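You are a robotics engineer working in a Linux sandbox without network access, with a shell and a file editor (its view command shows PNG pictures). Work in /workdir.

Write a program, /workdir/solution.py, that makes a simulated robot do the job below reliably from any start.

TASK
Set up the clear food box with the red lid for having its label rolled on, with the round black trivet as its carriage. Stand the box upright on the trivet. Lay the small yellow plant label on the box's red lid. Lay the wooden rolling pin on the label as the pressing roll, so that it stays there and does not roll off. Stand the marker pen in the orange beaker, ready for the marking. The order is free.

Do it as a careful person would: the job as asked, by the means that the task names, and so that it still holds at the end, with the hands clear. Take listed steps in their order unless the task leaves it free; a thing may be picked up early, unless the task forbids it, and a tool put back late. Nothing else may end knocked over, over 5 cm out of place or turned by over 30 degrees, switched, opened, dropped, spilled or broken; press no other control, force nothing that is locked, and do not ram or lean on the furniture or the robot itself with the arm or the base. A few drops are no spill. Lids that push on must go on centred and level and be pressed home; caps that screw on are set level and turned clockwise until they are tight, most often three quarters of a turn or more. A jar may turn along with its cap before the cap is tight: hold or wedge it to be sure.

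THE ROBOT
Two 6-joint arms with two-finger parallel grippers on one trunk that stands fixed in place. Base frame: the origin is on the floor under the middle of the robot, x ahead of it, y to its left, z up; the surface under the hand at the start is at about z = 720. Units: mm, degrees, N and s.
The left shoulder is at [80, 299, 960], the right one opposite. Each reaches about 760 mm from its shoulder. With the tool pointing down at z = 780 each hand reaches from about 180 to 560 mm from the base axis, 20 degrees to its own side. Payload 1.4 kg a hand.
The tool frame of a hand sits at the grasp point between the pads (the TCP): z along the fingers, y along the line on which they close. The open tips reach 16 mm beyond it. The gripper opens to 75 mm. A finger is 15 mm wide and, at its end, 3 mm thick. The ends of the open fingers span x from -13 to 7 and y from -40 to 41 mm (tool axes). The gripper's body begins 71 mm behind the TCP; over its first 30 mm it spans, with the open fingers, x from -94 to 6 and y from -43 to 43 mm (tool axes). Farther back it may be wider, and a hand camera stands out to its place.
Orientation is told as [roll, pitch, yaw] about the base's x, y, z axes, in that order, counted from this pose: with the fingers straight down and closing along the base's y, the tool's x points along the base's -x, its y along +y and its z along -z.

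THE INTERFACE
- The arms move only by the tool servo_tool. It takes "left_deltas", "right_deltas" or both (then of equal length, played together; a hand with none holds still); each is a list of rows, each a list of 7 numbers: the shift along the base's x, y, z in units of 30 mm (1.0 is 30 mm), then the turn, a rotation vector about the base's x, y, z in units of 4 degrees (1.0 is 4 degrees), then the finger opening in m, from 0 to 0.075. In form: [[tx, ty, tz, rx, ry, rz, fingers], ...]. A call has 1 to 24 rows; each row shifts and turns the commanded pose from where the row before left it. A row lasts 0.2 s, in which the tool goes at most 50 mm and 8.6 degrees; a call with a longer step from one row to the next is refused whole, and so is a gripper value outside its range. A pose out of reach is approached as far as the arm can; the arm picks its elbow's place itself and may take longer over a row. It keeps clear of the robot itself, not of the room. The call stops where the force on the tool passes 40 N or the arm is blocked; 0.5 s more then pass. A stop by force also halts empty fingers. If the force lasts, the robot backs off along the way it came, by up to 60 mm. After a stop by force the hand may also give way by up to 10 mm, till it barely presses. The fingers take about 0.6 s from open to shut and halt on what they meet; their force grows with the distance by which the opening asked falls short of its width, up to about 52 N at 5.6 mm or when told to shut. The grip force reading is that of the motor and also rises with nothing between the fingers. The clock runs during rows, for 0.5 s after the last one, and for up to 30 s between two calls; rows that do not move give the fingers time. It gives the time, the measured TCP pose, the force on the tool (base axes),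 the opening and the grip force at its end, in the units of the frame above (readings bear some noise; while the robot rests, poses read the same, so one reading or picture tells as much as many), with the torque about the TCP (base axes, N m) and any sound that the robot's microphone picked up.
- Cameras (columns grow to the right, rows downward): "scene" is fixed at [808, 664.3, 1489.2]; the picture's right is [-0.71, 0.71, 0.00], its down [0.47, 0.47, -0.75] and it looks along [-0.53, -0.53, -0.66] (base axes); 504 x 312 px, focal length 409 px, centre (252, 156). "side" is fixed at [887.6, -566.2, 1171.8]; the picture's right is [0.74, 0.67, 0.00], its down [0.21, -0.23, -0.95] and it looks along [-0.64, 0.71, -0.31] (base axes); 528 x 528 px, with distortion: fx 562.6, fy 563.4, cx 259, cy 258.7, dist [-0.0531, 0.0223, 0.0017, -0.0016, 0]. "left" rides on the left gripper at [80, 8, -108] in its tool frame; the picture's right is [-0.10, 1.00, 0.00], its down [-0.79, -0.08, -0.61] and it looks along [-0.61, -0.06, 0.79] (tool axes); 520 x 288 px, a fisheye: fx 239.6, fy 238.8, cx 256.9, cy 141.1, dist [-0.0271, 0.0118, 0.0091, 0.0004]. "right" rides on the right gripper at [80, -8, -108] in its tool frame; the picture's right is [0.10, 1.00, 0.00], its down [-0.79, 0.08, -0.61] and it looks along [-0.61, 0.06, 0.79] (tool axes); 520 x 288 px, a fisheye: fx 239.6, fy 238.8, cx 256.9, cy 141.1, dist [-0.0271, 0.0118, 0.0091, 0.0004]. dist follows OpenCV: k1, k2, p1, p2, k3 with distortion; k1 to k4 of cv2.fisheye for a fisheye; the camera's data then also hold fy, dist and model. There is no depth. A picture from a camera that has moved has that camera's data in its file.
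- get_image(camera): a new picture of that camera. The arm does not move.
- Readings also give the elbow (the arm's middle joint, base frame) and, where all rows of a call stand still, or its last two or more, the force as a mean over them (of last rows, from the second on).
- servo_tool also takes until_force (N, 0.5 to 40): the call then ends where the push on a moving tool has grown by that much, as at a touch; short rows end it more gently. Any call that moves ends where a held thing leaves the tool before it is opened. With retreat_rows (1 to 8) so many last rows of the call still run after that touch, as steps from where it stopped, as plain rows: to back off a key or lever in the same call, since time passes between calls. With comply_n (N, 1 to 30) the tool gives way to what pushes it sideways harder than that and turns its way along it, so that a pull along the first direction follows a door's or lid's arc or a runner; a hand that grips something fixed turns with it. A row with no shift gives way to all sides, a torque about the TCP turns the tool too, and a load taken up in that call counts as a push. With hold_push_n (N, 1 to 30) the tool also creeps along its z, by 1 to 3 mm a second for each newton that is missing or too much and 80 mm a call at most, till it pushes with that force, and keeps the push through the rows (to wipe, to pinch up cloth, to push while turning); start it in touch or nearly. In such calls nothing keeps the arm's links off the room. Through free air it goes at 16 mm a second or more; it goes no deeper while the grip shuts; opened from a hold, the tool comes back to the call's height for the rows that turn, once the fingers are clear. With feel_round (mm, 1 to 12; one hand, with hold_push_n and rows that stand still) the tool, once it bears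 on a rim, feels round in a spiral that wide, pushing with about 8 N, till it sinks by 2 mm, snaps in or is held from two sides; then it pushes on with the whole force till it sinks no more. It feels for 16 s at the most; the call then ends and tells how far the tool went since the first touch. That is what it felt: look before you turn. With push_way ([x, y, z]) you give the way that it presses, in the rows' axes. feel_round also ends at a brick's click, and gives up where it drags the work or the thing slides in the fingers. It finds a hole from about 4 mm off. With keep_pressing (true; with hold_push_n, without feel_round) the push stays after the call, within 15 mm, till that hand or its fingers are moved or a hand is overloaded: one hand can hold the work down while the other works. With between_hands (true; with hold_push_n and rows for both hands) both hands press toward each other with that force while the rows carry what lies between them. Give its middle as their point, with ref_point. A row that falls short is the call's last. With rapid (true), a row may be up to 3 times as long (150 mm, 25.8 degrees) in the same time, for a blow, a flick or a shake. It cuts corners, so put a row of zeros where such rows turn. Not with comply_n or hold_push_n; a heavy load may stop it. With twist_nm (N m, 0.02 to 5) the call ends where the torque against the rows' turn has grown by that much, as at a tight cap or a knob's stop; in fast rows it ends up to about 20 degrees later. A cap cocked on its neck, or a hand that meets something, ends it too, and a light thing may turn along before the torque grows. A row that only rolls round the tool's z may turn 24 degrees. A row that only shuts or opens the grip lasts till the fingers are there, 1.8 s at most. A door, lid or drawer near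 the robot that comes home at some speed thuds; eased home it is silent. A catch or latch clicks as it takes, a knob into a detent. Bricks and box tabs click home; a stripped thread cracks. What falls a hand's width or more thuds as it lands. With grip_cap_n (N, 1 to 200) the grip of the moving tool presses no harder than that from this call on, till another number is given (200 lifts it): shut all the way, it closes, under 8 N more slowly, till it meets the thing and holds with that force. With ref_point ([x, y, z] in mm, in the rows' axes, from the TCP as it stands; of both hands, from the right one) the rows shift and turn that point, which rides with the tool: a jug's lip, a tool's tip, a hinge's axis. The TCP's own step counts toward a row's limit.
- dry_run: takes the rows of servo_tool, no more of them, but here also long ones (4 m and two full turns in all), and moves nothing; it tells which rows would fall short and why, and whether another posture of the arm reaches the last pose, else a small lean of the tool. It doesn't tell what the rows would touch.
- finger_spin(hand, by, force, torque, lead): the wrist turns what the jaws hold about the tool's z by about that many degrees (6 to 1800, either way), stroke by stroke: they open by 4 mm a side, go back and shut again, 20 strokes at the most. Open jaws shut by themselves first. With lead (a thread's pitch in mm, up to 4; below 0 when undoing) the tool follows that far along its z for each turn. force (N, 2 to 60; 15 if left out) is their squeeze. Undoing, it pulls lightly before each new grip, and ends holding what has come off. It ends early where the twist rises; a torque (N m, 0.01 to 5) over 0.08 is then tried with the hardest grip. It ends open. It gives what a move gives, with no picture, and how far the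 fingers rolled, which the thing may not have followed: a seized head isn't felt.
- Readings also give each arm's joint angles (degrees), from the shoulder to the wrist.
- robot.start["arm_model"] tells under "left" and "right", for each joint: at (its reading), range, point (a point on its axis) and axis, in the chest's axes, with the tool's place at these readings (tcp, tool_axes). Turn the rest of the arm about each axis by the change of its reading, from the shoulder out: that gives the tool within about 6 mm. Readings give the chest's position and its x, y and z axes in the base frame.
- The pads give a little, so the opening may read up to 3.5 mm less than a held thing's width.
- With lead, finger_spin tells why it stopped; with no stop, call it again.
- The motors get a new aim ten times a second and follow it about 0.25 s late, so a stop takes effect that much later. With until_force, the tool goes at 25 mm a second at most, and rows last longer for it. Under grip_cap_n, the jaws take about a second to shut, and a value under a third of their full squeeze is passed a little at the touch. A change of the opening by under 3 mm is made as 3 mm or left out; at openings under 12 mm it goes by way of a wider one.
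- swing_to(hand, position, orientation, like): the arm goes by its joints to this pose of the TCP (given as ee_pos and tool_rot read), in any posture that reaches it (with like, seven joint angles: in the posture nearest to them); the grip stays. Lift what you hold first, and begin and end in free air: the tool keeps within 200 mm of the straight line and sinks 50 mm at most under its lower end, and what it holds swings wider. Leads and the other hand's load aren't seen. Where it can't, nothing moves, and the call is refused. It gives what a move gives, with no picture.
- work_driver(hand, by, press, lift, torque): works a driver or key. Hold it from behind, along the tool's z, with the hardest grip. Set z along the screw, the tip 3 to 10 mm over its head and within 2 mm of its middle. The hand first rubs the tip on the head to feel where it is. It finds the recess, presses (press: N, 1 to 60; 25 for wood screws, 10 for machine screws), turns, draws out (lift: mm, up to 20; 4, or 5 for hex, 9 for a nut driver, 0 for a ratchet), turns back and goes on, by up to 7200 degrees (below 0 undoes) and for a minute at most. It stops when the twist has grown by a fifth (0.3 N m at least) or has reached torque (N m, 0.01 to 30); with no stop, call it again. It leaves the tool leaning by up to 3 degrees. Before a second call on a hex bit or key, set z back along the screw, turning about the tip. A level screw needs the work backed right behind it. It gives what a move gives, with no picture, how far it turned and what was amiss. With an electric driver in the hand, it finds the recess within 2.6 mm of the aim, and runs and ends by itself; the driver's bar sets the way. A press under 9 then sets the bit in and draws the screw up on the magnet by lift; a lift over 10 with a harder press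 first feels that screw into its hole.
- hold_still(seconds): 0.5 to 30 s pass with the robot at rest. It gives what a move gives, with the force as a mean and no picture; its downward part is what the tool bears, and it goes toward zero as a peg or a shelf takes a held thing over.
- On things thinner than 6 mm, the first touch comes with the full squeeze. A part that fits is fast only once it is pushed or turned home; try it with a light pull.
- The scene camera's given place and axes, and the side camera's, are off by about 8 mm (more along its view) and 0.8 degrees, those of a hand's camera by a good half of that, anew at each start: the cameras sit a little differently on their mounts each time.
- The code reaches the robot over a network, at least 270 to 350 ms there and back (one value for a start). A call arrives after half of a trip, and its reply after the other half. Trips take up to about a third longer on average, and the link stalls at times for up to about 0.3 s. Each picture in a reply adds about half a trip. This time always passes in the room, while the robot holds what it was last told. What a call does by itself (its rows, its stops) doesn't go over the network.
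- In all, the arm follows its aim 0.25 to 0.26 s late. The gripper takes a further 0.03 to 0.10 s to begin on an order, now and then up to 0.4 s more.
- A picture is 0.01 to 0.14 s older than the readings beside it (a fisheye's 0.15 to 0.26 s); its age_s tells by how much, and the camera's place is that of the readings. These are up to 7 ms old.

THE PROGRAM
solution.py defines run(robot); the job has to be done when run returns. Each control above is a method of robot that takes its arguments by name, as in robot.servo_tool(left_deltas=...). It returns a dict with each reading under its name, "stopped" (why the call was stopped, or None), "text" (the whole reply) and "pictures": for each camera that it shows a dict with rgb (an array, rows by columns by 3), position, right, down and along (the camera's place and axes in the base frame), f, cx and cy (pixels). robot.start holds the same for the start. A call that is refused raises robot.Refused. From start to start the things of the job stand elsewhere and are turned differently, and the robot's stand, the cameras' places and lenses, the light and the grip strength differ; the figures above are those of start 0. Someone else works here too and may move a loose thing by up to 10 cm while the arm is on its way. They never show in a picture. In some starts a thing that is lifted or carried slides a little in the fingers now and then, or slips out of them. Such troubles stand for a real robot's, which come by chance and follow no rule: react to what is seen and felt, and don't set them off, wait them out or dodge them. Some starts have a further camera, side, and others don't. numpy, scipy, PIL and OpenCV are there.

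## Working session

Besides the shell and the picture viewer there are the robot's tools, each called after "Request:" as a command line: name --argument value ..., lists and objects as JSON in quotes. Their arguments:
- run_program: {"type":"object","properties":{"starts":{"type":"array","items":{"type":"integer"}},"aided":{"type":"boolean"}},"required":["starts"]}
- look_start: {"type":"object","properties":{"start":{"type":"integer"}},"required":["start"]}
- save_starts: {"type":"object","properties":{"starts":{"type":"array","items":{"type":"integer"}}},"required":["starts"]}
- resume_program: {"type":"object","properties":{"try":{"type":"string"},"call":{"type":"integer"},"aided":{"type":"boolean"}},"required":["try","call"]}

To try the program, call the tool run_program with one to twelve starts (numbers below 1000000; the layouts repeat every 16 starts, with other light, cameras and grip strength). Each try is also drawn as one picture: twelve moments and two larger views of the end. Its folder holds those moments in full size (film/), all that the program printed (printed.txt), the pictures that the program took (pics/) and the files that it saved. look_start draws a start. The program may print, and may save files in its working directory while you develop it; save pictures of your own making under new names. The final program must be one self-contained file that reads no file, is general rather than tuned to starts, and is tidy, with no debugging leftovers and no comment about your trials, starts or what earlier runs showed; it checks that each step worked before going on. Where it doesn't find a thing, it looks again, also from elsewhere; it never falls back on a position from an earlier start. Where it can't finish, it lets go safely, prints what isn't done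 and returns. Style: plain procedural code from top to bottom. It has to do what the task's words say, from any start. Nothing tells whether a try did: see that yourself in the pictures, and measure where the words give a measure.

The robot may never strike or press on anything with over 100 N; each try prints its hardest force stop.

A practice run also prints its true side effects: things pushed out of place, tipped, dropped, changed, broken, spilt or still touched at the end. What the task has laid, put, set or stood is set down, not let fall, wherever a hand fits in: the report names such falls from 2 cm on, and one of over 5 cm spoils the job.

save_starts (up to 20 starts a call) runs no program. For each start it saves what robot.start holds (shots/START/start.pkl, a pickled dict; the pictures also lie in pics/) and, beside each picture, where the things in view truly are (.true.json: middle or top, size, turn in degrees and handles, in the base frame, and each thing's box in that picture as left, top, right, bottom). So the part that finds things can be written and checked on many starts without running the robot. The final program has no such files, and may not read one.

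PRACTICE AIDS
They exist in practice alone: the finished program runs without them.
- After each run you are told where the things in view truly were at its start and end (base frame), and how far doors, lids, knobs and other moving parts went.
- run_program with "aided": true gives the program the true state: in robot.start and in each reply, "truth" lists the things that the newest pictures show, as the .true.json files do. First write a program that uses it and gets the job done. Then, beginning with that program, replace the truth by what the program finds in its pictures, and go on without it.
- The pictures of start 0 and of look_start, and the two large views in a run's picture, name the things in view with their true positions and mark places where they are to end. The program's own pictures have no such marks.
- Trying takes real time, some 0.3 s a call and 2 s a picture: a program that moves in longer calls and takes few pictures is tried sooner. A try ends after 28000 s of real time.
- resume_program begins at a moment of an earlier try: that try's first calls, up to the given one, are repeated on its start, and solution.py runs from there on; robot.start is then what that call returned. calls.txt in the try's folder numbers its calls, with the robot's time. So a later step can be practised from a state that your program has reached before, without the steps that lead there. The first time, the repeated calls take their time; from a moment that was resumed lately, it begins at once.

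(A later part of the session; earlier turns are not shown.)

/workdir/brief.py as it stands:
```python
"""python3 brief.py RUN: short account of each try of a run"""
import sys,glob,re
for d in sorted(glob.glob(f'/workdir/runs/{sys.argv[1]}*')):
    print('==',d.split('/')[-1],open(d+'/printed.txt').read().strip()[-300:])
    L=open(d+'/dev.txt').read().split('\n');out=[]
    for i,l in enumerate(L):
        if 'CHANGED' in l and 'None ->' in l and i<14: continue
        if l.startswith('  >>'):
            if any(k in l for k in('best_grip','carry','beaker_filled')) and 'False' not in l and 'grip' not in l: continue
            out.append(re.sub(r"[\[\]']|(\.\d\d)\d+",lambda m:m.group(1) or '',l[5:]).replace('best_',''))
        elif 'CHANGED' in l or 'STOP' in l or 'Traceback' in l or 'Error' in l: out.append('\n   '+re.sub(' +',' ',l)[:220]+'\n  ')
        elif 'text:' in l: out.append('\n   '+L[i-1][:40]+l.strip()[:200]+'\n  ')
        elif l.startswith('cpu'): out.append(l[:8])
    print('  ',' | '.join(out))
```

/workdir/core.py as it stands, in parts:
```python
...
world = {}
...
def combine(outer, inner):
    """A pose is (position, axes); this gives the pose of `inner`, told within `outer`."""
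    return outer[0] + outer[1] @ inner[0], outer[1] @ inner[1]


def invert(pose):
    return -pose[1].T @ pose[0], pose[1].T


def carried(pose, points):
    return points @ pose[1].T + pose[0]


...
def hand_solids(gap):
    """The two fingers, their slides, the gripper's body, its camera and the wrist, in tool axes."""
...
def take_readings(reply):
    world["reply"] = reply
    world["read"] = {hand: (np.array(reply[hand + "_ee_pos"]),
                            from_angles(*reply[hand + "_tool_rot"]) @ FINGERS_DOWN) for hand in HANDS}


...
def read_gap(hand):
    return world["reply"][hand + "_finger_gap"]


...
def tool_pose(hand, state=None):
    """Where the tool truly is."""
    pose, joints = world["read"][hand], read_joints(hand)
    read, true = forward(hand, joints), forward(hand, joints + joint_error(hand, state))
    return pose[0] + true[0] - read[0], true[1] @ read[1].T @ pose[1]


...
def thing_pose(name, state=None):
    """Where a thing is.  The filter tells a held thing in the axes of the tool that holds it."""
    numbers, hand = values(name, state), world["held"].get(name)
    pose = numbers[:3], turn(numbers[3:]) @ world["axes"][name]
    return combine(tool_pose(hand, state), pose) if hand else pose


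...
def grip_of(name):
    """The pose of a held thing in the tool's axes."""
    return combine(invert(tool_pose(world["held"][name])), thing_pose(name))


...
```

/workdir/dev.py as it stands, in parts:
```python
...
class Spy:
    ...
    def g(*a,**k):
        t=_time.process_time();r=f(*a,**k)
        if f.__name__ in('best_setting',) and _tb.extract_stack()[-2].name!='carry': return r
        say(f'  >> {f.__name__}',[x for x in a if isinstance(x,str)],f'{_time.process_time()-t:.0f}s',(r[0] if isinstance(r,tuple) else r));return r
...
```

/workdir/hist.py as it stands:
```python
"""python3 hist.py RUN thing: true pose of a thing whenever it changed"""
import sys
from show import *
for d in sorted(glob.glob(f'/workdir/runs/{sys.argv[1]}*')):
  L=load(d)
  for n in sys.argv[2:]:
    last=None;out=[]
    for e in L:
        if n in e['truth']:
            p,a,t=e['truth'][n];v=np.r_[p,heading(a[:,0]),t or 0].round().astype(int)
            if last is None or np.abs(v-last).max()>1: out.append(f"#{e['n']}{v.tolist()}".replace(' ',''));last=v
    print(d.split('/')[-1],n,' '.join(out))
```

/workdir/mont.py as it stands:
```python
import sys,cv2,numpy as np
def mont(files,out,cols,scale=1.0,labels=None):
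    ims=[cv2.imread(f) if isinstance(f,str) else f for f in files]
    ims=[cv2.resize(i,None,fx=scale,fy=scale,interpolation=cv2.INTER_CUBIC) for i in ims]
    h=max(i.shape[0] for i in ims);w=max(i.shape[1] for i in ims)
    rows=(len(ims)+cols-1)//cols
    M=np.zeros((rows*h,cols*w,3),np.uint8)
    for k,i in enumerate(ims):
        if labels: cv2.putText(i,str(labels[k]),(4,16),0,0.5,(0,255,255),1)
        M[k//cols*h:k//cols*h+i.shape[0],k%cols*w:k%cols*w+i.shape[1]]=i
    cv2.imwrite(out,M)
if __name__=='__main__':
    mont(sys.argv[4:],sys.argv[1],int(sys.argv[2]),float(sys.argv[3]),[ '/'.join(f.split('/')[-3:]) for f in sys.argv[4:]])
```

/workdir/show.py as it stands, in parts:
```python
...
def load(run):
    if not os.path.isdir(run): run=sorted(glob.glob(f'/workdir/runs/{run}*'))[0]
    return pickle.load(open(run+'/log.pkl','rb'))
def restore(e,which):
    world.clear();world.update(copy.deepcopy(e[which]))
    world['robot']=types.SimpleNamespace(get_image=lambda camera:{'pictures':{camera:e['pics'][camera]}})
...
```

Request:
run_program --starts '[19,22,23,24,26,30,31,16]' --aided true

```text
start 19: the program ran to its end; ended at 464 s after 294 calls; force stops 0; side effects: none; picture: runs/024_start19/film.png
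truly, at the start (base frame, mm): food box middle [440.0, -252.0, 750.0], turned -90.0 degrees; trivet middle [450.0, -72.0, 729.0], turned -90.0 degrees; plant label middle [550.0, 88.0, 813.0], turned -90.0 degrees; lid middle [440.0, -252.0, 779.0], turned -90.0 degrees; rolling pin middle [286.0, -141.0, 748.0], turned -94.0 degrees; marker pen middle [356.0, 202.0, 729.0], turned -6.0 degrees; orange beaker middle [466.0, 344.0, 778.0], turned 93.0 degrees; tumbler middle [550.0, 88.0, 766.0], turned -90.0 degrees
truly, at the end (base frame, mm): food box middle [450.0, -76.0, 768.0], turned -93.0 degrees; trivet middle [450.0, -72.0, 729.0], turned -90.0 degrees; plant label middle [445.0, -113.0, 806.0], turned -172.0 degrees; lid middle [450.0, -76.0, 797.0], turned -93.0 degrees; rolling pin middle [442.0, -100.0, 834.0], turned -93.0 degrees; marker pen middle [478.0, 354.0, 790.0], turned 55.0 degrees; orange beaker middle [467.0, 345.0, 778.0], turned 93.0 degrees; measuring jug middle [650.0, -412.0, 792.0], turned -110.0 degrees; tumbler middle [550.0, 88.0, 766.0], turned -90.0 degrees; hand scoop middle [665.0, -247.0, 741.0], turned -4.0 degrees; blue canister cap middle [759.0, 263.0, 907.0], turned -87.0 degrees
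truly, parts that move: kitchen scale tare button slides from 0 (shut) to 2 (open) mm: -0 at the start, -0 to -0 on the way, -0 at the end
Done.

start 22: the program ran to its end; ended at 561 s after 363 calls; force stops 0; side effects: none; picture: runs/024_start22/film.png
truly, at the start (base frame, mm): food box middle [440.0, -150.0, 750.0], turned -90.0 degrees; trivet middle [450.0, 30.0, 729.0], turned -90.0 degrees; plant label middle [550.0, 190.0, 813.0], turned -90.0 degrees; lid middle [440.0, -150.0, 779.0], turned -90.0 degrees; rolling pin middle [291.0, 47.0, 748.0], turned -87.0 degrees; marker pen middle [398.0, 256.0, 729.0], turned 51.0 degrees; orange beaker middle [413.0, 402.0, 778.0], turned 139.0 degrees; measuring jug middle [650.0, -310.0, 792.0], turned -110.0 degrees; hand scoop middle [665.0, -145.0, 741.0], turned -4.0 degrees; tumbler middle [550.0, 190.0, 766.0], turned -90.0 degrees; kitchen scale tare button middle [664.0, -15.0, 739.0], slid to -0.0 (shut 0.0, open 2.0)
truly, at the end (base frame, mm): food box middle [454.0, 29.0, 768.0], turned -88.0 degrees; trivet middle [450.0, 30.0, 729.0], turned -90.0 degrees; plant label middle [455.0, -8.0, 806.0], turned -179.0 degrees; lid middle [454.0, 29.0, 797.0], turned -88.0 degrees; rolling pin middle [449.0, -3.0, 835.0], turned -88.0 degrees; marker pen middle [422.0, 414.0, 790.0], turned 74.0 degrees; orange beaker middle [413.0, 403.0, 778.0], turned 139.0 degrees; tumbler middle [550.0, 190.0, 766.0], turned -90.0 degrees; measuring jug middle [650.0, -310.0, 792.0], turned -110.0 degrees; blue canister cap middle [759.0, 365.0, 907.0], turned -87.0 degrees
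truly, parts that move: kitchen scale tare button slides from 0 (shut) to 2 (open) mm: -0 at the start, -0 to -0 on the way, -0 at the end
Done.

start 23: the program ran to its end; ended at 843 s after 508 calls; force stops 0; side effects: none; picture: runs/024_start23/film.png
truly, at the start (base frame, mm): food box middle [530.0, -240.0, 750.0], turned -90.0 degrees; trivet middle [540.0, -60.0, 729.0], turned -90.0 degrees; plant label middle [640.0, 100.0, 813.0], turned -90.0 degrees; lid middle [530.0, -240.0, 779.0], turned -90.0 degrees; rolling pin middle [378.0, 22.0, 748.0], turned -97.0 degrees; marker pen middle [476.0, 182.0, 729.0], turned 71.0 degrees; orange beaker middle [635.0, 212.0, 778.0], turned 114.0 degrees; tumbler middle [640.0, 100.0, 766.0], turned -90.0 degrees
truly, at the end (base frame, mm): food box middle [541.0, -63.0, 768.0], turned -88.0 degrees; trivet middle [540.0, -60.0, 729.0], turned -90.0 degrees; plant label middle [531.0, -100.0, 806.0], turned -157.0 degrees; lid middle [541.0, -63.0, 797.0], turned -88.0 degrees; rolling pin middle [539.0, -90.0, 835.0], turned -88.0 degrees; marker pen middle [641.0, 194.0, 790.0], turned 112.0 degrees; orange beaker middle [635.0, 212.0, 778.0], turned 114.0 degrees; tumbler middle [640.0, 100.0, 766.0], turned -90.0 degrees
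truly, parts that move: kitchen scale tare button slides from 0 (shut) to 2 (open) mm: -0 at the start, -0 to -0 on the way, -0 at the end
Done.

start 24: the program ran to its end; ended at 430 s after 302 calls; force stops 0; side effects: none; picture: runs/024_start24/film.png
truly, at the start (base frame, mm): food box middle [490.0, -176.0, 750.0], turned -90.0 degrees; trivet middle [500.0, 4.0, 729.0], turned -90.0 degrees; plant label middle [600.0, 164.0, 813.0], turned -90.0 degrees; lid middle [490.0, -176.0, 779.0], turned -90.0 degrees; rolling pin middle [350.0, 14.0, 748.0], turned -90.0 degrees; marker pen middle [455.0, 304.0, 729.0], turned -116.0 degrees; orange beaker middle [638.0, 279.0, 778.0], turned 176.0 degrees; tumbler middle [600.0, 164.0, 766.0], turned -90.0 degrees
truly, at the end (base frame, mm): food box middle [502.0, 4.0, 768.0], turned -89.0 degrees; trivet middle [500.0, 4.0, 729.0], turned -90.0 degrees; plant label middle [504.0, -33.0, 806.0], turned -179.0 degrees; lid middle [502.0, 4.0, 797.0], turned -89.0 degrees; rolling pin middle [501.0, -26.0, 835.0], turned -88.0 degrees; marker pen middle [649.0, 289.0, 790.0], turned -147.0 degrees; orange beaker middle [639.0, 279.0, 778.0], turned 176.0 degrees; measuring jug middle [700.0, -337.0, 792.0], turned -110.0 degrees; tumbler middle [600.0, 164.0, 766.0], turned -90.0 degrees
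truly, parts that move: kitchen scale tare button slides from 0 (shut) to 2 (open) mm: -0 at the start, -0 to -0 on the way, -0 at the end
Done.

start 26: the program ran to its end; ended at 417 s after 294 calls; force stops 0; side effects: none; picture: runs/024_start26/film.png
truly, at the start (base frame, mm): food box middle [540.0, -169.0, 750.0], turned -90.0 degrees; trivet middle [541.0, 28.0, 729.0], turned -89.0 degrees; plant label middle [650.0, 171.0, 813.0], turned -90.0 degrees; lid middle [540.0, -169.0, 779.0], turned -90.0 degrees; rolling pin middle [381.0, -15.0, 748.0], turned -93.0 degrees; marker pen middle [495.0, 215.0, 729.0], turned -70.0 degrees; orange beaker middle [628.0, 312.0, 778.0], turned 64.0 degrees; measuring jug middle [750.0, -329.0, 792.0], turned -110.0 degrees; hand scoop middle [765.0, -164.0, 741.0], turned -4.0 degrees
truly, at the end (base frame, mm): food box middle [542.0, 26.0, 768.0], turned -90.0 degrees; trivet middle [541.0, 28.0, 729.0], turned -89.0 degrees; plant label middle [538.0, -7.0, 806.0], turned -172.0 degrees; lid middle [542.0, 26.0, 797.0], turned -90.0 degrees; rolling pin middle [536.0, 3.0, 835.0], turned -90.0 degrees; marker pen middle [640.0, 321.0, 789.0], turned 35.0 degrees; orange beaker middle [629.0, 313.0, 778.0], turned 64.0 degrees; tumbler middle [650.0, 171.0, 766.0], turned -90.0 degrees
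truly, parts that move: kitchen scale tare button slides from 0 (shut) to 2 (open) mm: -0 at the start, -0 to -0 on the way, -0 at the end
Done.

start 30: the program ran to its end; ended at 441 s after 293 calls; force stops 0; side effects: none; picture: runs/024_start30/film.png
truly, at the start (base frame, mm): food box middle [440.0, -148.0, 750.0], turned -90.0 degrees; trivet middle [450.0, 32.0, 729.0], turned -90.0 degrees; plant label middle [550.0, 192.0, 813.0], turned -90.0 degrees; lid middle [440.0, -148.0, 779.0], turned -90.0 degrees; rolling pin middle [317.0, -49.0, 748.0], turned -90.0 degrees; marker pen middle [312.0, 235.0, 729.0], turned 146.0 degrees; orange beaker middle [447.0, 361.0, 778.0], turned 111.0 degrees; tumbler middle [550.0, 192.0, 766.0], turned -90.0 degrees; measuring jug middle [650.0, -308.0, 792.0], turned -110.0 degrees
truly, at the end (base frame, mm): food box middle [451.0, 32.0, 768.0], turned -87.0 degrees; trivet middle [450.0, 32.0, 729.0], turned -90.0 degrees; plant label middle [455.0, -5.0, 806.0], turned -177.0 degrees; lid middle [451.0, 32.0, 797.0], turned -87.0 degrees; rolling pin middle [454.0, 5.0, 835.0], turned -88.0 degrees; marker pen middle [455.0, 377.0, 790.0], turned -128.0 degrees; orange beaker middle [447.0, 361.0, 778.0], turned 111.0 degrees; tumbler middle [550.0, 192.0, 766.0], turned -90.0 degrees; measuring jug middle [650.0, -308.0, 792.0], turned -110.0 degrees; blue canister cap middle [759.0, 368.0, 907.0], turned -87.0 degrees
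truly, parts that move: kitchen scale tare button slides from 0 (shut) to 2 (open) mm: -0 at the start, -0 to -0 on the way, -0 at the end
Done.

start 31: the program ran to its end; ended at 415 s after 297 calls; force stops 0; side effects: none; picture: runs/024_start31/film.png
truly, at the start (base frame, mm): food box middle [540.0, -177.0, 750.0], turned -90.0 degrees; trivet middle [550.0, 3.0, 729.0], turned -90.0 degrees; plant label middle [650.0, 163.0, 813.0], turned -90.0 degrees; lid middle [540.0, -177.0, 779.0], turned -90.0 degrees; rolling pin middle [385.0, 48.0, 748.0], turned -94.0 degrees; marker pen middle [519.0, 210.0, 729.0], turned 64.0 degrees; orange beaker middle [676.0, 283.0, 778.0], turned 83.0 degrees
truly, at the end (base frame, mm): food box middle [543.0, 2.0, 768.0], turned -99.0 degrees; trivet middle [550.0, 3.0, 729.0], turned -90.0 degrees; plant label middle [526.0, -34.0, 806.0], turned -168.0 degrees; lid middle [543.0, 2.0, 797.0], turned -99.0 degrees; rolling pin middle [534.0, -26.0, 835.0], turned -99.0 degrees; marker pen middle [688.0, 289.0, 789.0], turned 31.0 degrees; orange beaker middle [677.0, 283.0, 778.0], turned 83.0 degrees; tumbler middle [650.0, 163.0, 766.0], turned -90.0 degrees
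truly, parts that move: kitchen scale tare button slides from 0 (shut) to 2 (open) mm: -0 at the start, -0 to -0 on the way, -0 at the end
Done.

start 16: the program ran to its end; ended at 530 s after 289 calls; force stops 0; side effects: none; picture: runs/024_start16/film.png
truly, at the start (base frame, mm): food box middle [440.0, -119.0, 750.0], turned -90.0 degrees; trivet middle [450.0, 61.0, 729.0], turned -90.0 degrees; plant label middle [550.0, 221.0, 813.0], turned -90.0 degrees; lid middle [440.0, -119.0, 779.0], turned -90.0 degrees; rolling pin middle [282.0, 130.0, 748.0], turned 93.0 degrees; marker pen middle [425.0, 305.0, 729.0], turned 90.0 degrees; orange beaker middle [422.0, 479.0, 778.0], turned -23.0 degrees; measuring jug middle [650.0, -279.0, 792.0], turned -110.0 degrees; hand scoop middle [665.0, -114.0, 741.0], turned -4.0 degrees; tumbler middle [550.0, 221.0, 766.0], turned -90.0 degrees; kitchen scale tare button middle [664.0, 16.0, 739.0], slid to -0.0 (shut 0.0, open 2.0)
truly, at the end (base frame, mm): food box middle [452.0, 63.0, 768.0], turned -86.0 degrees; trivet middle [450.0, 61.0, 729.0], turned -90.0 degrees; plant label middle [455.0, 23.0, 806.0], turned -177.0 degrees; lid middle [452.0, 63.0, 797.0], turned -86.0 degrees; rolling pin middle [453.0, 36.0, 835.0], turned 94.0 degrees; marker pen middle [428.0, 493.0, 790.0], turned -111.0 degrees; orange beaker middle [422.0, 479.0, 778.0], turned -23.0 degrees; tumbler middle [550.0, 221.0, 766.0], turned -90.0 degrees; measuring jug middle [650.0, -279.0, 792.0], turned -110.0 degrees; blue canister cap middle [759.0, 397.0, 907.0], turned -87.0 degrees
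truly, parts that move: kitchen scale tare button slides from 0 (shut) to 2 (open) mm: -0 at the start, -0 to -0 on the way, -0 at the end
Done.
```

```bash
cd /workdir; python3 brief.py 024 | cut -c1-900; python3 hist.py 024_start31 box label| cut -c1-500
```

```text
== 024_start16 Done.
   grip pen 2s left | take left, pen 7s True | setting left, pen 0s 0.88 | put left, pen, beaker 11s True | grip label 0s left | take left, label 40s True | setting left, label 0s 0.99 | put left, label, box 10s True | release label rel   3. -40.  15. tilt 1 box 452.  63. 797. | grip pin 0s left | take left, pin 55s True | setting left, pin 0s 0.94 | put left, pin, box 10s True | release pin rel   0. -27.  38. tilt 19 box 452.  63. 797. | cpu 200.
== 024_start19 Done.
   grip pen 2s left | take left, pen 9s True | setting left, pen 0s 0.85 | put left, pen, beaker 14s True | grip label 0s left | take left, label 9s True | setting left, label 0s 0.94 | put left, label, box 8s True | release label rel  -5. -38.  16. tilt 10 box 455. -73. 797. | grip pin 0s right | take right, pin 29s True | setting right, pin 0s 0.98 | put right, pin, box 8s True | release pin rel  -5. -24.  38. tilt 10 box 450. -76. 797. | cpu 148.
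== 024_start22 Done.
   grip pen 1s left | take left, pen 8s True | setting left, pen 0s -1.26 | better_rest left 5s 391.  255.5 728.8 | put left, pen 6s True | grip pen 2s left | take left, pen 8s True | setting left, pen 0s 0.89 | put left, pen, beaker 11s True | grip label 0s left | take left, label 24s True | setting left, label 0s 0.99 | put left, label, box 9s True | release label rel   1. -36.  15. tilt 0 box 454.  29. 797. | grip pin 0s right | take right, pin 8s True | setting right, pin 0s 0.94 | put right, pin, box 9s True | release pin rel  -5. -32.  38. tilt 17 box 454.  29. 797. | cpu 158.
== 024_start23 Done.
   grip pen 1s left | 
    check pen 3s CHANGED [468.6 184.3 729.1] -> [516. 163.1 729. ] [-5,3,1]
   | take left, pen 8s False | grip pen 1s left | take left, pen 22s True | setting left, pen 0s -2.51 | better_rest left 4s 512.3 164.2 729.2 | 
    check pen 1s CHANGED [516. 163.3 785.9] -> [516.4 166.3 778.5] [-10,3,10]
   | put left, pen 9s True | grip pen 1s left | take left, pen 8s True | setting left, pen 0s 0.89 | put left, pen, beaker 11s True | 
   #216 t=385 glide<bring<move_box<carry_box 9 l [ 520.2 -146.4 814.3] F[-0.8 1.4 -0.4] gap 0.0 g0 | r [ 517.3 -323.5 809.2] F[0. 0.2 0.2] gap 0.0 g41 STOP stopped in row 9 (left hand): the arm was blocked (hand on somethin
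   | 
   #216 t=385 glide<bring<move_box<carry_botext: ['stops so far: 1']
   | 
   #223 t=397 glide<bring<move_box<carry_botext: ['stops so far: 1']
   | 
   #230 t=412 glide<bring<move_box<carry_botext: ['stops so far: 1']
   | 
   #237 t=425 glide<bring<move_box<carry_botext: ['stops so far: 1']
   | 
   #238 t=427 exert<carry_box<g  8 l [535.1text: ['stops so far: 1']
   | 
   #239 t=429 glide<carry_box<g  5 l [536.3text: ['stops so far: 1']
   | 
   #240 t=432 glide<carry_box<g  11 l [511.text: ['stops so far: 1']
   | 
   #241 t=438 travel<park<look_round  22 l text: ['stops so far: 1']
   | 
   #242 t=442 travel<park<look_round  18 r text: ['stops so far: 1']
   | 
    check box 3s CHANGED [544.8 -48.5 796.4] -> [ 530.4 -271. 779.6] [-3,7,1]
   | 
   #249 t=457 travel<<genexpr><carry_box<g text: ['stops so far: 1']
   | 
   #250 t=460 travel<<genexpr><carry_box<g text: ['stops so far: 1']
   | 
   #251 t=464 travel<<genexpr><carry_box<g text: ['stops so far: 1']
   | 
   #258 t=472 glide<carry_box<g  12 l [ 501text: ['stops so far: 1']
   | 
   #265 t=480 glide<carry_box<g  9 l [ 513.text: ['stops so far: 1']
   | 
   #272 t=487 glide<carry_box<g  4 l [ 512.text: ['stops so far: 1']
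   | 
   #273 t=488 glide<settle<carry_box<g  3 ltext: ['stops so far: 1']
   | 
   #274 t=490 glide<settle<carry_box<g  3 ltext: ['stops so far: 1']
   | 
   #275 t=491 glide<settle<carry_box<g  3 ltext: ['stops so far: 1']
   | 
   #276 t=493 glide<carry_box<g  4 l [ 515.text: ['stops so far: 1']
   | 
   #277 t=496 exert<carry_box<g  8 l [ 517.text: ['stops so far: 1']
   | 
   #284 t=503 glide<bring<move_box<carry_botext: ['stops so far: 1']
   | 
   #291 t=514 glide<bring<move_box<carry_botext: ['stops so far: 1']
   | 
   #292 t=516 glide<bring<move_box<carry_botext: ['stops so far: 1']
   | 
   #299 t=523 glide<bring<move_box<carry_botext: ['stops so far: 1']
   | 
   #306 t=532 glide<bring<move_box<carry_botext: ['stops so far: 1']
   | 
   #307 t=534 exert<carry_box<g  8 l [529.7text: ['stops so far: 1']
   | 
   #308 t=536 glide<carry_box<g  5 l [523.8text: ['stops so far: 1']
   | 
   #309 t=539 glide<carry_box<g  11 l [500.text: ['stops so far: 1']
   | 
   #310 t=545 travel<park<look_round  23 l text: ['stops so far: 1']
   | 
   #311 t=550 travel<park<look_round  19 r text: ['stops so far: 1']
   | grip label 0s left | 
   #318 t=560 travel<take<g<carry  23 l [57text: ['stops so far: 1']
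   | 
   #325 t=569 glide<take<g<carry  10 l [607text: ['stops so far: 1']
   | 
   #332 t=576 glide<take<g<carry  8 l [627.text: ['stops so far: 1']
   | 
   #339 t=583 glide<take<g<carry  4 l [630.text: ['stops so far: 1']
   | 
   #340 t=587 grip<take<g<carry {'grip_cap_text: ['stops so far: 1']
   | 
   #341 t=589 exert<take<g<carry  8 l [631.text: ['stops so far: 1']
   | 
   #342 t=592 glide<take<g<carry  9 l [630.text: ['stops so far: 1']
   | take left, label 7s True | setting left, label 0s 0.83 | 
   #349 t=603 travel<put<g<carry  24 l [ 52text: ['stops so far: 1']
   | 
   #350 t=604 travel<put<g<carry  1 l [ 528text: ['stops so far: 1']
   | 
   #357 t=612 glide<put<g<carry  8 l [ 527.text: ['stops so far: 1']
   | 
   #364 t=621 glide<put<g<carry  6 l [ 525.text: ['stops so far: 1']
   | 
   #371 t=629 glide<put<g<carry  4 l [ 527.text: ['stops so far: 1']
   | 
   #372 t=630 glide<settle<put<g  2 l [ 527text: ['stops so far: 1']
   | put left, label, box 9s True | release label rel -11. -39.  16. tilt 10 box 544. -60. 797. | 
   #374 t=633 grip<draw_back<draw_back<carrtext: ['stops so far: 1']
   | 
   #375 t=636 grip<draw_back<draw_back<carrtext: ['stops so far: 1']
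   | 
   #376 t=639 glide<draw_back<draw_back<cartext: ['stops so far: 1']
   | 
   #377 t=645 travel<park<look_round  24 l text: ['stops so far: 1']
   | 
   #378 t=648 travel<park<look_round  8 l [text: ['stops so far: 1']
   | grip pin 0s right | 
   #385 t=660 travel<take<g<carry  24 r [36text: ['stops so far: 1']
   | 
   #386 t=661 travel<take<g<carry  3 r [356text: ['stops so far: 1']
   | 
   #393 t=669 glide<take<g<carry  10 r [372text: ['stops so far: 1']
   | 
   #400 t=677 glide<take<g<carry  7 r [378.text: ['stops so far: 1']
   | 
   #407 t=684 glide<take<g<carry  3 r [378.text: ['stops so far: 1']
   | 
   #408 t=685 glide<settle<take<g  3 r [376text: ['stops so far: 1']
   | 
   #409 t=687 glide<settle<take<g  3 r [376text: ['stops so far: 1']
   | 
   #410 t=688 glide<settle<take<g  3 r [377text: ['stops so far: 1']
   | 
   #411 t=691 grip<take<g<carry {'grip_cap_text: ['stops so far: 1']
   | 
   #412 t=693 exert<take<g<carry  8 r [378.text: ['stops so far: 1']
   | 
   #413 t=696 glide<take<g<carry  9 r [380.text: ['stops so far: 1']
   | take right, pin 8s True | setting right, pin 0s 0.94 | 
   #420 t=704 travel<put<g<carry 21 r [389.9 28.2 850.3] F[ 0. -0.3 1. ] gap 0.0 g46 STOP stopped in row 4 (right hand): the held thing left the tool; the commanded pose is now the measured one 
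   | 
   #420 t=704 travel<put<g<carry  21 r [389text: ['stops so far: 1']
   | put right, pin, box 0s False | 
   #421 t=706 exert<holds<carry<g  8 r [390text: ['stops so far: 1']
   | 
   #422 t=709 grip<draw_back<draw_back<carrtext: ['stops so far: 1']
   | 
   #423 t=711 grip<draw_back<draw_back<carrtext: ['stops so far: 1']
   | 
   #424 t=715 glide<draw_back<draw_back<cartext: ['stops so far: 1']
   | 
   #425 t=721 travel<park<look_round  24 r text: ['stops so far: 1']
   | 
   #426 t=722 travel<park<look_round  2 r [text: ['stops so far: 1']
   | 
    check pin 5s CHANGED None -> [433.2 28.9 747.8] [-5,10,0]
   | grip pin 0s right | 
   #433 t=741 travel<take<g<carry  24 r [40text: ['stops so far: 1']
   | 
   #434 t=742 travel<take<g<carry  4 r [402text: ['stops so far: 1']
   | 
   #441 t=750 glide<take<g<carry  10 r [426text: ['stops so far: 1']
   | 
   #448 t=758 glide<take<g<carry  8 r [441.text: ['stops so far: 1']
   | 
   #455 t=765 glide<take<g<carry  5 r [443.text: ['stops so far: 1']
   | 
   #456 t=767 glide<settle<take<g  4 r [440text: ['stops so far: 1']
   | 
   #457 t=768 glide<settle<take<g  3 r [437text: ['stops so far: 1']
   | 
   #458 t=770 glide<settle<take<g  2 r [437text: ['stops so far: 1']
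   | 
   #459 t=772 grip<take<g<carry {'grip_cap_text: ['stops so far: 1']
   | 
   #460 t=775 exert<take<g<carry  8 r [439.text: ['stops so far: 1']
   | 
   #461 t=777 glide<take<g<carry  9 r [440.text: ['stops so far: 1']
   | take right, pin 8s True | setting right, pin 0s 0.98 | 
   #468 t=787 travel<put<g<carry  17 r [537text: ['stops so far: 1']
   | 
   #475 t=796 glide<put<g<carry  8 r [537.7text: ['stops so far: 1']
   | 
   #482 t=804 glide<put<g<carry  6 r [536.4text: ['stops so far: 1']
   | 
   #489 t=812 glide<put<g<carry  4 r [538.1text: ['stops so far: 1']
   | 
   #490 t=813 glide<settle<put<g  3 r [534.text: ['stops so far: 1']
   | 
   #491 t=814 glide<settle<put<g  3 r [536.text: ['stops so far: 1']
   | 
   #492 t=816 glide<touch_down<put<g  3 r [text: ['stops so far: 1']
   | 
   #493 t=818 glide<touch_down<put<g  3 r [text: ['stops so far: 1']
   | 
   #494 t=819 glide<touch_down<put<g  3 r [text: ['stops so far: 1']
   | 
   #495 t=820 glide<touch_down<put<g  3 r [text: ['stops so far: 1']
   | 
   #496 t=822 glide<touch_down<put<g  3 r [text: ['stops so far: 1']
   | 
   #497 t=825 glide<touch_down<put<g  8 r [text: ['stops so far: 1']
   | put right, pin, box 8s True | release pin rel  -6. -28.  38. tilt 153 box 541. -63. 798. | 
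   #499 t=828 grip<draw_back<draw_back<carrtext: ['stops so far: 1']
   | 
   #500 t=830 grip<draw_back<draw_back<carrtext: ['stops so far: 1']
   | 
   #501 t=833 glide<draw_back<draw_back<cartext: ['stops so far: 1']
   | 
   #502 t=839 travel<park<look_round  24 r text: ['stops so far: 1']
   | cpu 215.
== 024_start24 Done.
   grip pen 2s left | take left, pen 6s True | setting left, pen 0s 0.91 | put left, pen, beaker 9s True | 
    check box 1s CHANGED [516.3 -11.5 815.7] -> [514.9 -14.2 818.9] [9,-11,-3]
   | grip label 0s left | take left, label 8s True | setting left, label 0s 0.98 | put left, label, box 7s True | release label rel  -1. -39.  17. tilt 11 box 509.   6. 797. | 
    check box 0s CHANGED [520.1 -4.7 797.1] -> [515.4 -5.8 797.9] [13,-11,1]
   | grip pin 0s right | take right, pin 8s True | setting right, pin 0s 0.94 | 
    check pin 0s CHANGED [515.6 -22. 916. ] -> [514. -20.6 918.6] [8,-14,6]
   | put right, pin, box 9s True | release pin rel   1. -30.  38. tilt 15 box 502.   4. 797. | cpu 119.
== 024_start26 Done.
   grip pen 1s left | take left, pen 8s True | setting left, pen 0s 0.81 | put left, pen, beaker 9s True | grip label 0s left | take left, label 8s True | setting left, label 0s 0.94 | 
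    check label 1s CHANGED [543.2 -10.1 848.5] -> [543. -10.9 850. ] [5,-2,2]
   | put left, label, box 8s True | release label rel  -5. -34.  14. tilt 10 box 546.  27. 797. | grip pin 1s right | take right, pin 9s True | setting right, pin 0s 0.98 | put right, pin, box 9s True | release pin rel  -1. -23.  39. tilt 10 box 542.  26. 797. | cpu 119.
== 024_start30 Done.
   grip pen 2s left | take left, pen 7s True | setting left, pen 0s 0.91 | put left, pen, beaker 10s True | grip label 0s left | take left, label 25s True | setting left, label 0s 0.99 | put left, label, box 10s True | release label rel   4. -36.  14. tilt 0 box 451.  32. 797. | grip pin 1s right | take right, pin 8s True | setting right, pin 0s 0.94 | put right, pin, box 9s True | release pin rel   2. -28.  38. tilt 19 box 451.  32. 797. | cpu 136.
== 024_start31 Done.
   grip pen 1s left | take left, pen 8s True | setting left, pen 0s 0.93 | put left, pen, beaker 10s True | grip label 0s left | take left, label 8s True | setting left, label 0s 0.90 | put left, label, box 7s True | release label rel -14. -39.  19. tilt 10 box 557.  -1. 797. | 
    check box 0s CHANGED [561.6 0.6 797.6] -> [549.8 1.7 797.8] [7,0,1]
   | grip pin 1s right | take right, pin 9s True | setting right, pin 0s 0.98 | put right, pin, box 9s True | release pin rel -15. -27.  38. tilt 10 box 543.   2. 797. | cpu 122.
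024_start31 box #8[540,-177,779,-90,0] #117[541,-179,780,-90,0] #124[539,-176,810,-89,3] #131[552,3,816,-91,4] #138[553,1,805,-93,7] #150[555,1,797,-91,0] #222[543,2,797,-99,0]
024_start31 label #8[650,163,813,0,0] #184[651,164,861,0,0] #192[545,-35,876,-70,9] #199[541,-35,847,-70,9] #206[540,-37,822,-71,9] #222[528,-33,806,-78,3] #297[526,-34,806,-78,1]
```

```bash
cd /workdir && sed -i 's/"left joints allow/"left joints allow/; s/,.stopped.))\]/,"stopped","stops so far"))]/' dev.py && grep -n "stops so far" dev.py | cut -c1-60; awk '/^#(19[0-9]|20[0-9]|21[0-9]|22[0-9]|23[0-9]) /' runs/024_start23/dev.txt | sed 's/  */ /g' | cut -c1-330; python3 hist.py 024_start23 box
```

```text
26:            extra=[l for l in r['text'].split('\n') if l.
#190 t=353 glide<carry_box<g 11 l [ 504.3 -124.2 814.9] F[-3.9 3.7 0.8] gap 0.0 g0 | r [ 512.5 -345. 806.3] F[-1.2 -0.9 0.8] gap 0.0 g41 
#196 look 2s box:0.76[-6,4,1] trivet:0.77[-6,5,-1] beaker:0.75[-10,7,-1] label:0.91[-9,7,0] pin:0.88[-8,4,0]
#197 t=361 glide<carry_box<g 9 l [ 515.1 -149.5 793.5] F[-5.4 4.7 0.9] gap 0.0 g0 | r [ 516.5 -327.3 772.6] F[ 0. -0.5 1.9] gap 0.0 g41 
#203 look 2s box:0.73[-5,3,1] trivet:0.69[-6,5,-1] beaker:0.76[-10,7,-1] label:0.90[-9,7,0] pin:0.92[-8,4,0]
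#204 t=368 glide<carry_box<g 5 l [ 515.9 -151.3 788. ] F[-5.5 6.6 0.7] gap 0.0 g0 | r [ 520.5 -325. 772.7] F[-3.7 -1. -1.3] gap 0.0 g41 
#205 t=370 glide<settle<carry_box<g 4 l [ 517.3 -151. 787.6] F[-4.8 3.6 1.4] gap 0.0 g0 | r [ 520.3 -324.5 772.6] F[ 1.4 -0.9 -1.6] gap 0.0 g41 
#206 t=371 glide<settle<carry_box<g 4 l [ 518.2 -150.7 788.1] F[ 2.9 -1.6 -0.5] gap 0.0 g0 | r [ 520.1 -323.2 773.8] F[ 5.5 -2.9 -2.3] gap 0.0 g41 
#207 t=373 glide<settle<carry_box<g 3 l [ 517.2 -150.8 785. ] F[ 5.2 -3.1 -1.3] gap 0.0 g0 | r [ 521.2 -322.5 780. ] F[ 4.4 -2. -1.8] gap 0.0 g40 
#208 t=375 glide<carry_box<g 4 l [ 518. -150.6 786.7] F[-3.7 5. 0.4] gap 0.0 g0 | r [ 521.4 -321.9 777.8] F[-0.1 -2.2 1.1] gap 0.0 g41 
#209 t=377 exert<carry_box<g 8 l [ 519.8 -151.9 788.4] F[-2.6 8.5 0.6] gap 0.0 g0 | r [ 517.5 -319.4 775. ] F[-0.2 -7.1 0.1] gap 0.0 g40 
#215 look 1s box:0.63[-4,2,-1] trivet:0.70[-6,5,-1] beaker:0.77[-10,7,-1] label:0.96[-9,8,0] pin:0.94[-8,5,0]
#216 t=385 glide<bring<move_box<carry_box 9 l [ 520.2 -146.4 814.3] F[-0.8 1.4 -0.4] gap 0.0 g0 | r [ 517.3 -323.5 809.2] F[0. 0.2 0.2] gap 0.0 g41 STOP stopped in row 9 (left hand): the arm was blocked (hand on something outside); the commanded pose is now the measured one 
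#222 look 2s box*:0.44[8,13,25] trivet:0.72[-5,6,-1] beaker:0.75[-10,8,-1] label:0.95[-9,8,0] pin:0.79[-7,5,0]
#223 t=397 glide<bring<move_box<carry_box 20 l [527.3 4.7 835.6] F[ 4.5 -2.7 -0.8] gap 0.0 g0 | r [ 519.2 -121.8 822.3] F[ 1.2 0.1 -0.2] gap 0.0 g40 
#229 look 3s box*:0.05[6,219,50] trivet:0.59[-4,6,-1] beaker:0.77[-9,9,-1] label:0.96[-8,9,0] pin:0.77[-6,6,0]
#230 t=412 glide<bring<move_box<carry_box 13 l [533.2 31.2 811.9] F[-1. 0. -0.1] gap 0.0 g0 | r [ 524.2 -147.9 798.7] F[2.4 0.7 1.1] gap 0.0 g40 
#236 look 3s box*:0.06[14,192,19] trivet:0.57[-4,6,-1] beaker:0.75[-9,9,-1] label:0.92[-8,9,0] pin:0.78[-7,6,0]
#237 t=425 glide<bring<move_box<carry_box 7 l [531.9 33.3 797.5] F[-1.1 0.6 2.2] gap 0.0 g0 | r [ 524. -149.8 787.1] F[-3.3 -0.3 1.4] gap 0.0 g40 
#238 t=427 exert<carry_box<g 8 l [535.1 54.6 786. ] F[-3.5 1.6 1.6] gap 0.0 g0 | r [ 526.2 -157.4 786.1] F[-3.4 2.3 3.2] gap 0.0 g41 
#239 t=429 glide<carry_box<g 5 l [536.3 73. 779.4] F[ 3.6 -1.8 -1.5] gap 0.0 g0 | r [ 529. -174.7 786.4] F[2.6 1.5 0.3] gap 0.0 g41 
024_start23 box #8[530,-240,779,-90,0] #215[534,-234,781,-92,1] #222[531,-238,779,-91,0] #248[533,-278,779,-87,0] #283[534,-276,779,-89,0] #290[531,-274,811,-91,3] #298[543,-58,821,-90,1] #305[543,-59,809,-89,3] #317[544,-60,797,-88,0] #384[541,-63,797,-88,0]
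```

```bash
cd /workdir && awk '/^#(17[0-9]|18[0-9]|19[0-9]|20[0-9]|21[0-9]|22[0-2]) /' runs/024_start31/dev.txt | sed 's/  */ /g' | cut -c1-200; python3 show.py 024_start31 206:left,206:scene,206:right,206:side 1.5 2
```

```text
#171 look 2s box:0.86[5,0,1] trivet:0.76[6,-1,-1] beaker:0.63[6,0,-1] label:0.76[6,-1,0] pin:0.81[5,-1,0]
#172 t=245 glide<take<g<carry 4 l [646.7 166.8 823.5] F[-7. 0.5 0.7] gap 32.0 g0 
#173 t=247 glide<settle<take<g 2 l [647.2 165. 821.8] F[-6.7 1.6 0.7] gap 32.0 g0 
#174 t=248 glide<settle<take<g 2 l [647.3 167.5 820.5] F[ 1.8 -0.9 -0.9] gap 32.0 g0 
#175 t=249 glide<settle<take<g 2 l [645.3 166.2 817.6] F[ 8.7 -2.2 -0.4] gap 32.0 g0 
#176 t=253 grip<take<g<carry {'grip_cap_n': 8} 6 l [644.5 166.9 816.8] F[-0.3 0.3 -0.5] gap 10.4 g25 
#177 t=255 exert<take<g<carry 8 l [644.6 166.9 817. ] F[-1.3 0.4 0.1] gap 10.4 g25 
#178 t=258 glide<take<g<carry 9 l [645.1 165.9 864.6] F[-1.1 -0.8 -2.2] gap 10.4 g25 
#184 look 2s box:0.85[5,0,1] trivet:0.80[6,-1,-1] beaker:0.70[6,0,-1] label*:0.69[6,1,-1] pin:0.77[5,-1,0]
#185 t=268 travel<put<g<carry 24 l [545.8 -27.1 882.2] F[10.2 -5.8 0.1] gap 10.4 g25 
#186 t=269 travel<put<g<carry 2 l [544.7 -28.8 881.9] F[ 4.7 -1.5 -1.7] gap 10.4 g25 
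#192 look 2s box:0.82[6,0,1] trivet:0.79[6,-2,-1] beaker:0.70[6,0,-1] label*:0.59[4,-2,0] pin:0.68[5,-1,0]
#193 t=276 glide<put<g<carry 7 l [541. -29.5 851.9] F[ 1.7 -0.5 1.7] gap 10.4 g25 
#199 look 2s box:0.84[6,0,1] trivet:0.77[6,-2,-1] beaker:0.71[6,0,-1] label*:0.60[5,-4,0] pin:0.65[5,-1,0]
#200 t=284 glide<put<g<carry 6 l [541.1 -29.8 826.7] F[ 0.1 -0.2 2.3] gap 10.4 g24 
#206 look 2s box:0.80[5,0,1] trivet:0.78[6,-2,-1] beaker:0.73[6,0,-1] label*:0.62[6,-2,0] pin:0.70[5,-2,0]
#207 t=290 glide<put<g<carry 5 l [542.8 -31.8 820.3] F[ 0. -0.4 2.3] gap 10.4 g25 
#208 t=291 glide<settle<put<g 3 l [544.1 -31.6 820.4] F[ 1.8 -1.3 1.1] gap 10.4 g25 
#209 t=293 glide<settle<put<g 3 l [544.4 -31.7 820.3] F[-2.1 1.1 0.6] gap 10.4 g25 
#210 t=294 glide<settle<put<g 3 l [544.2 -31.7 820.1] F[-2.1 1.2 2.4] gap 10.4 g24 
#212 t=297 grip<draw_back<draw_back<carry 6 l [544.7 -31.7 820.4] F[-3.9 1.7 1.7] gap 15.4 g0 
#213 t=299 grip<draw_back<draw_back<carry 6 l [546.9 -32.4 822. ] F[-3. 1.4 1.7] gap 32.3 g0 
#214 t=302 glide<draw_back<draw_back<carry 13 l [515.5 9.7 854. ] F[ 4.5 -2.5 -0.6] gap 32.3 g0 
#215 t=308 travel<park<look_round 24 l [342.6 338.6 980.2] F[5.8 0.1 2.1] gap 32.3 g0 
#216 t=310 travel<park<look_round 4 l [331. 342.6 983.3] F[ 1.7 -0.8 0.4] gap 32.3 g0 
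#222 look 3s box:0.23[19,-1,1] trivet:0.82[7,-2,-1] beaker:0.75[7,0,-1] label:0.72[8,-3,1] pin:0.79[6,-2,0]
```

View /workdir/v/show.png

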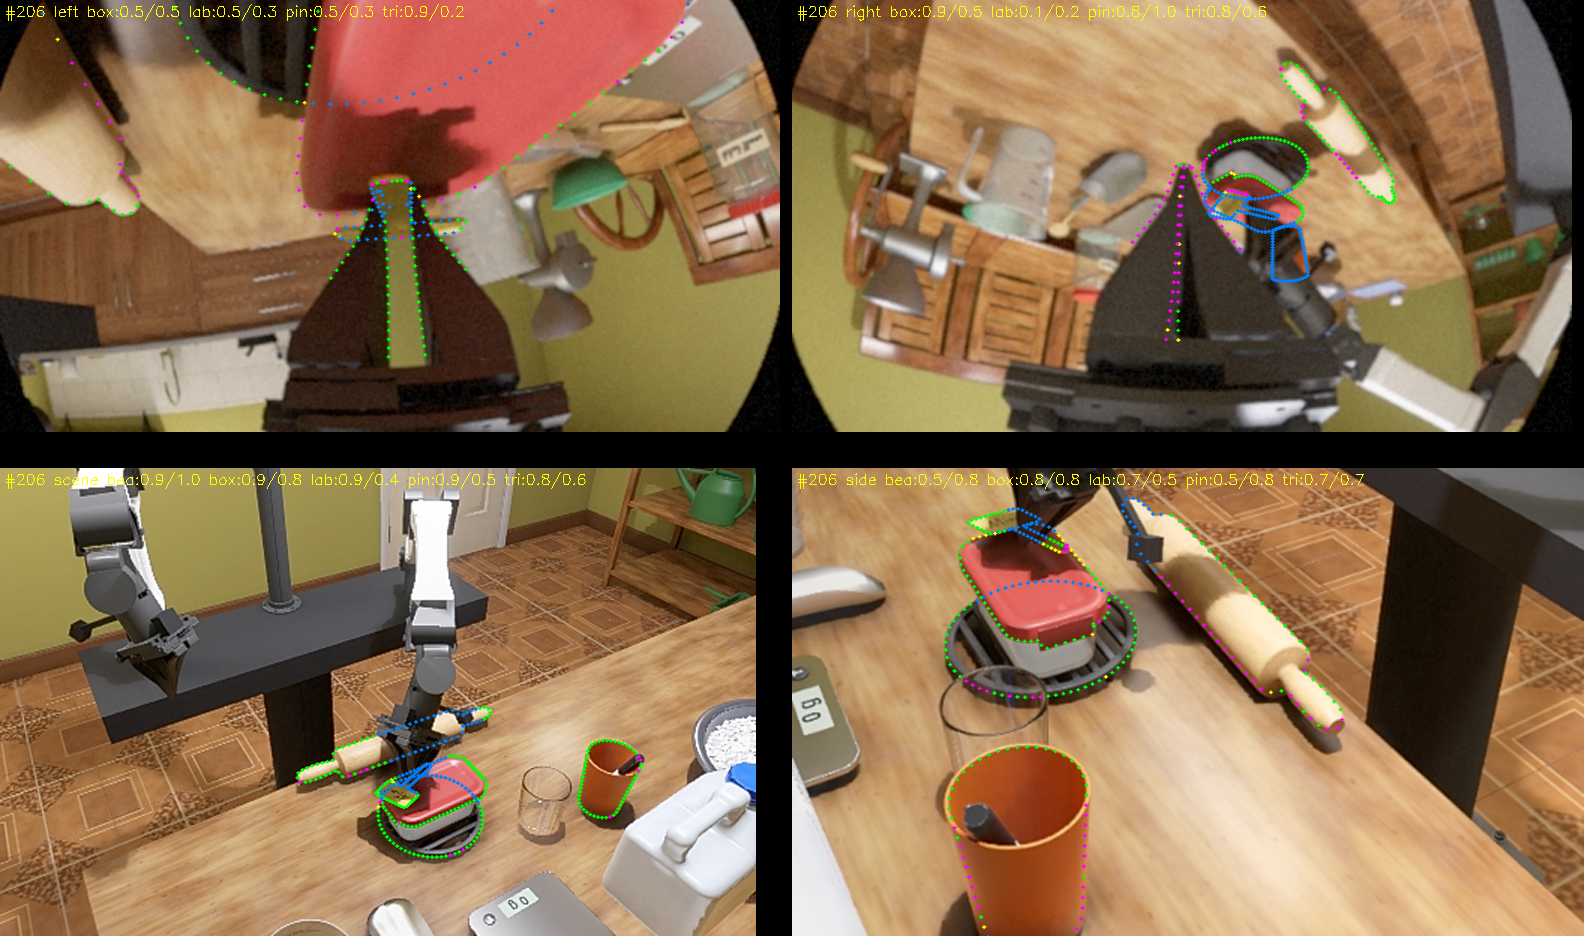

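```bash
cd /workdir && cat > t_fing.py <<'EOF'
"""lowest point of the fingers (estimate) over the lid's top at label release"""
from show import *
import re
for d in sorted(glob.glob(f'/workdir/runs/{sys.argv[1]}*')):
    L=load(d);M=pickle.load(open(d+'/mov.pkl','rb'))
    e=[e for e in L if 'label' in e['after']['held']]
    if not e: continue
    e=e[-1];restore(e,'after');h=world['held']['label'];g=grip_of('label')
    box=thing_pose('box');out=[]
    for m in M:
        if e['n']<m['n']<e['n']+9 and h+'_deltas' in m['k']:
            take_readings(m['r']);t=combine(invert(box),tool_pose(h))
            low=[carried(t,c)[carried(t,c)[:,2].argmin()] for c,_ in hand_solids(round(read_gap(h)))[:2]]
            out.append(f"g{read_gap(h):.0f}:{low[0][2]:.1f}/{low[1][2]:.1f}")
    print(d[-7:],'grip',g[0],'lean',round(np.degrees(np.arccos(abs(g[1][2,2])))),' '.join(out))
EOF
python3 t_fing.py 024; python3 t_fing.py 021; python3 hist.py 021 box | awk '{print $1,$(NF-1),$NF}';python3 hist.py 024 box | awk '{print $1,$(NF-1),$NF}'
```

```text
start16 grip [ 2.9  0.  12.4] lean 30 g10:9.0/9.1 g10:5.7/5.9 g10:9.9/9.9 g15:12.8/12.8 g32:12.9/12.9 g32:61.7/61.8 g32:180.1/179.9
start19 grip [-1.8 -0.3 10.3] lean 28 g10:7.0/4.9 g10:7.2/5.0 g10:8.1/5.9 g10:7.9/5.7 g15:7.6/4.6 g32:10.6/4.7 g32:58.0/52.3
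start22 grip [-1.  -0.  12.4] lean 30 g10:3.6/3.6 g10:4.1/4.0 g10:4.9/4.8 g10:9.2/9.0 g15:9.9/9.6 g32:10.2/9.7 g32:64.4/63.5
start23 grip [-1.3  0.1 10.7] lean 39 g10:10.5/8.3 g10:9.0/6.8 g15:8.6/5.6 g32:11.0/4.9 g32:50.0/44.2 g32:173.4/172.5 g32:180.0/179.9
start24 grip [-4.1 -0.1 10.3] lean 39 g10:6.5/4.2 g10:6.6/4.3 g10:6.9/4.5 g15:7.7/4.6 g32:10.9/4.5 g32:47.4/41.5 g32:176.2/176.4
start26 grip [-0.8 -0.1 11.6] lean 43 g10:8.9/6.6 g10:8.2/5.9 g10:8.6/6.3 g10:9.1/6.8 g15:9.4/6.2 g32:12.2/5.8 g32:47.1/40.9
start30 grip [-1.  -0.1 11.3] lean 30 g10:4.7/4.9 g10:5.4/5.5 g10:6.9/7.0 g15:7.2/7.3 g32:7.3/7.4 g32:57.0/56.8 g32:177.2/177.1
start31 grip [-4.9 -0.1  9.1] lean 41 g10:7.8/5.5 g10:8.1/5.7 g10:8.0/5.6 g10:7.7/5.4 g15:8.5/5.2 g32:11.9/5.2 g32:43.3/37.7
_start1 grip [-0.1 -0.3 12.2] lean 39 g10:11.1/8.8 g15:10.4/7.2 g32:12.5/6.3 g32:48.5/42.4 g32:165.8/164.5 g32:173.9/174.2
start13 grip [ 3.1 -0.  12.5] lean 40 g10:13.0/10.7 g15:12.5/9.3 g32:14.0/7.7 g32:51.3/45.3 g32:176.1/175.7 g32:180.8/180.8
_start4 grip [-0.1 -0.3 12.3] lean 39 g10:9.1/6.9 g10:9.0/6.8 g10:11.1/8.9 g10:11.9/9.7 g16:14.5/11.2 g33:16.1/9.9 g33:57.8/51.7
_start9 grip [ 0.  -0.  12.1] lean 30 g10:6.1/6.1 g10:5.7/5.7 g10:6.7/6.7 g10:8.7/8.6 g15:9.5/9.4 g32:9.2/9.1 g32:60.1/60.0
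021_start1 #151[547,-37,797,-74,0] #216[544,-39,797,-75,0]
021_start13 #252[554,-6,811,-90,4] #264[555,-3,797,-88,0]
021_start4 #151[503,-26,797,-91,0] #295[503,-27,797,-89,0]
021_start9 #140[457,49,803,-90,6] #152[458,50,797,-89,0]
024_start16 #138[454,61,804,-89,5] #150[452,63,797,-86,0]
024_start19 #149[455,-73,797,-91,0] #219[450,-76,797,-93,0]
024_start22 #205[452,29,803,-90,4] #217[454,29,797,-89,0]
024_start23 #317[544,-60,797,-88,0] #384[541,-63,797,-88,0]
024_start24 #156[507,7,797,-88,0] #227[502,5,797,-89,0]
024_start26 #150[545,28,797,-90,0] #219[542,26,797,-90,0]
024_start30 #137[451,31,804,-91,7] #149[450,33,797,-87,0]
024_start31 #150[555,1,797,-91,0] #222[543,2,797,-99,0]
```

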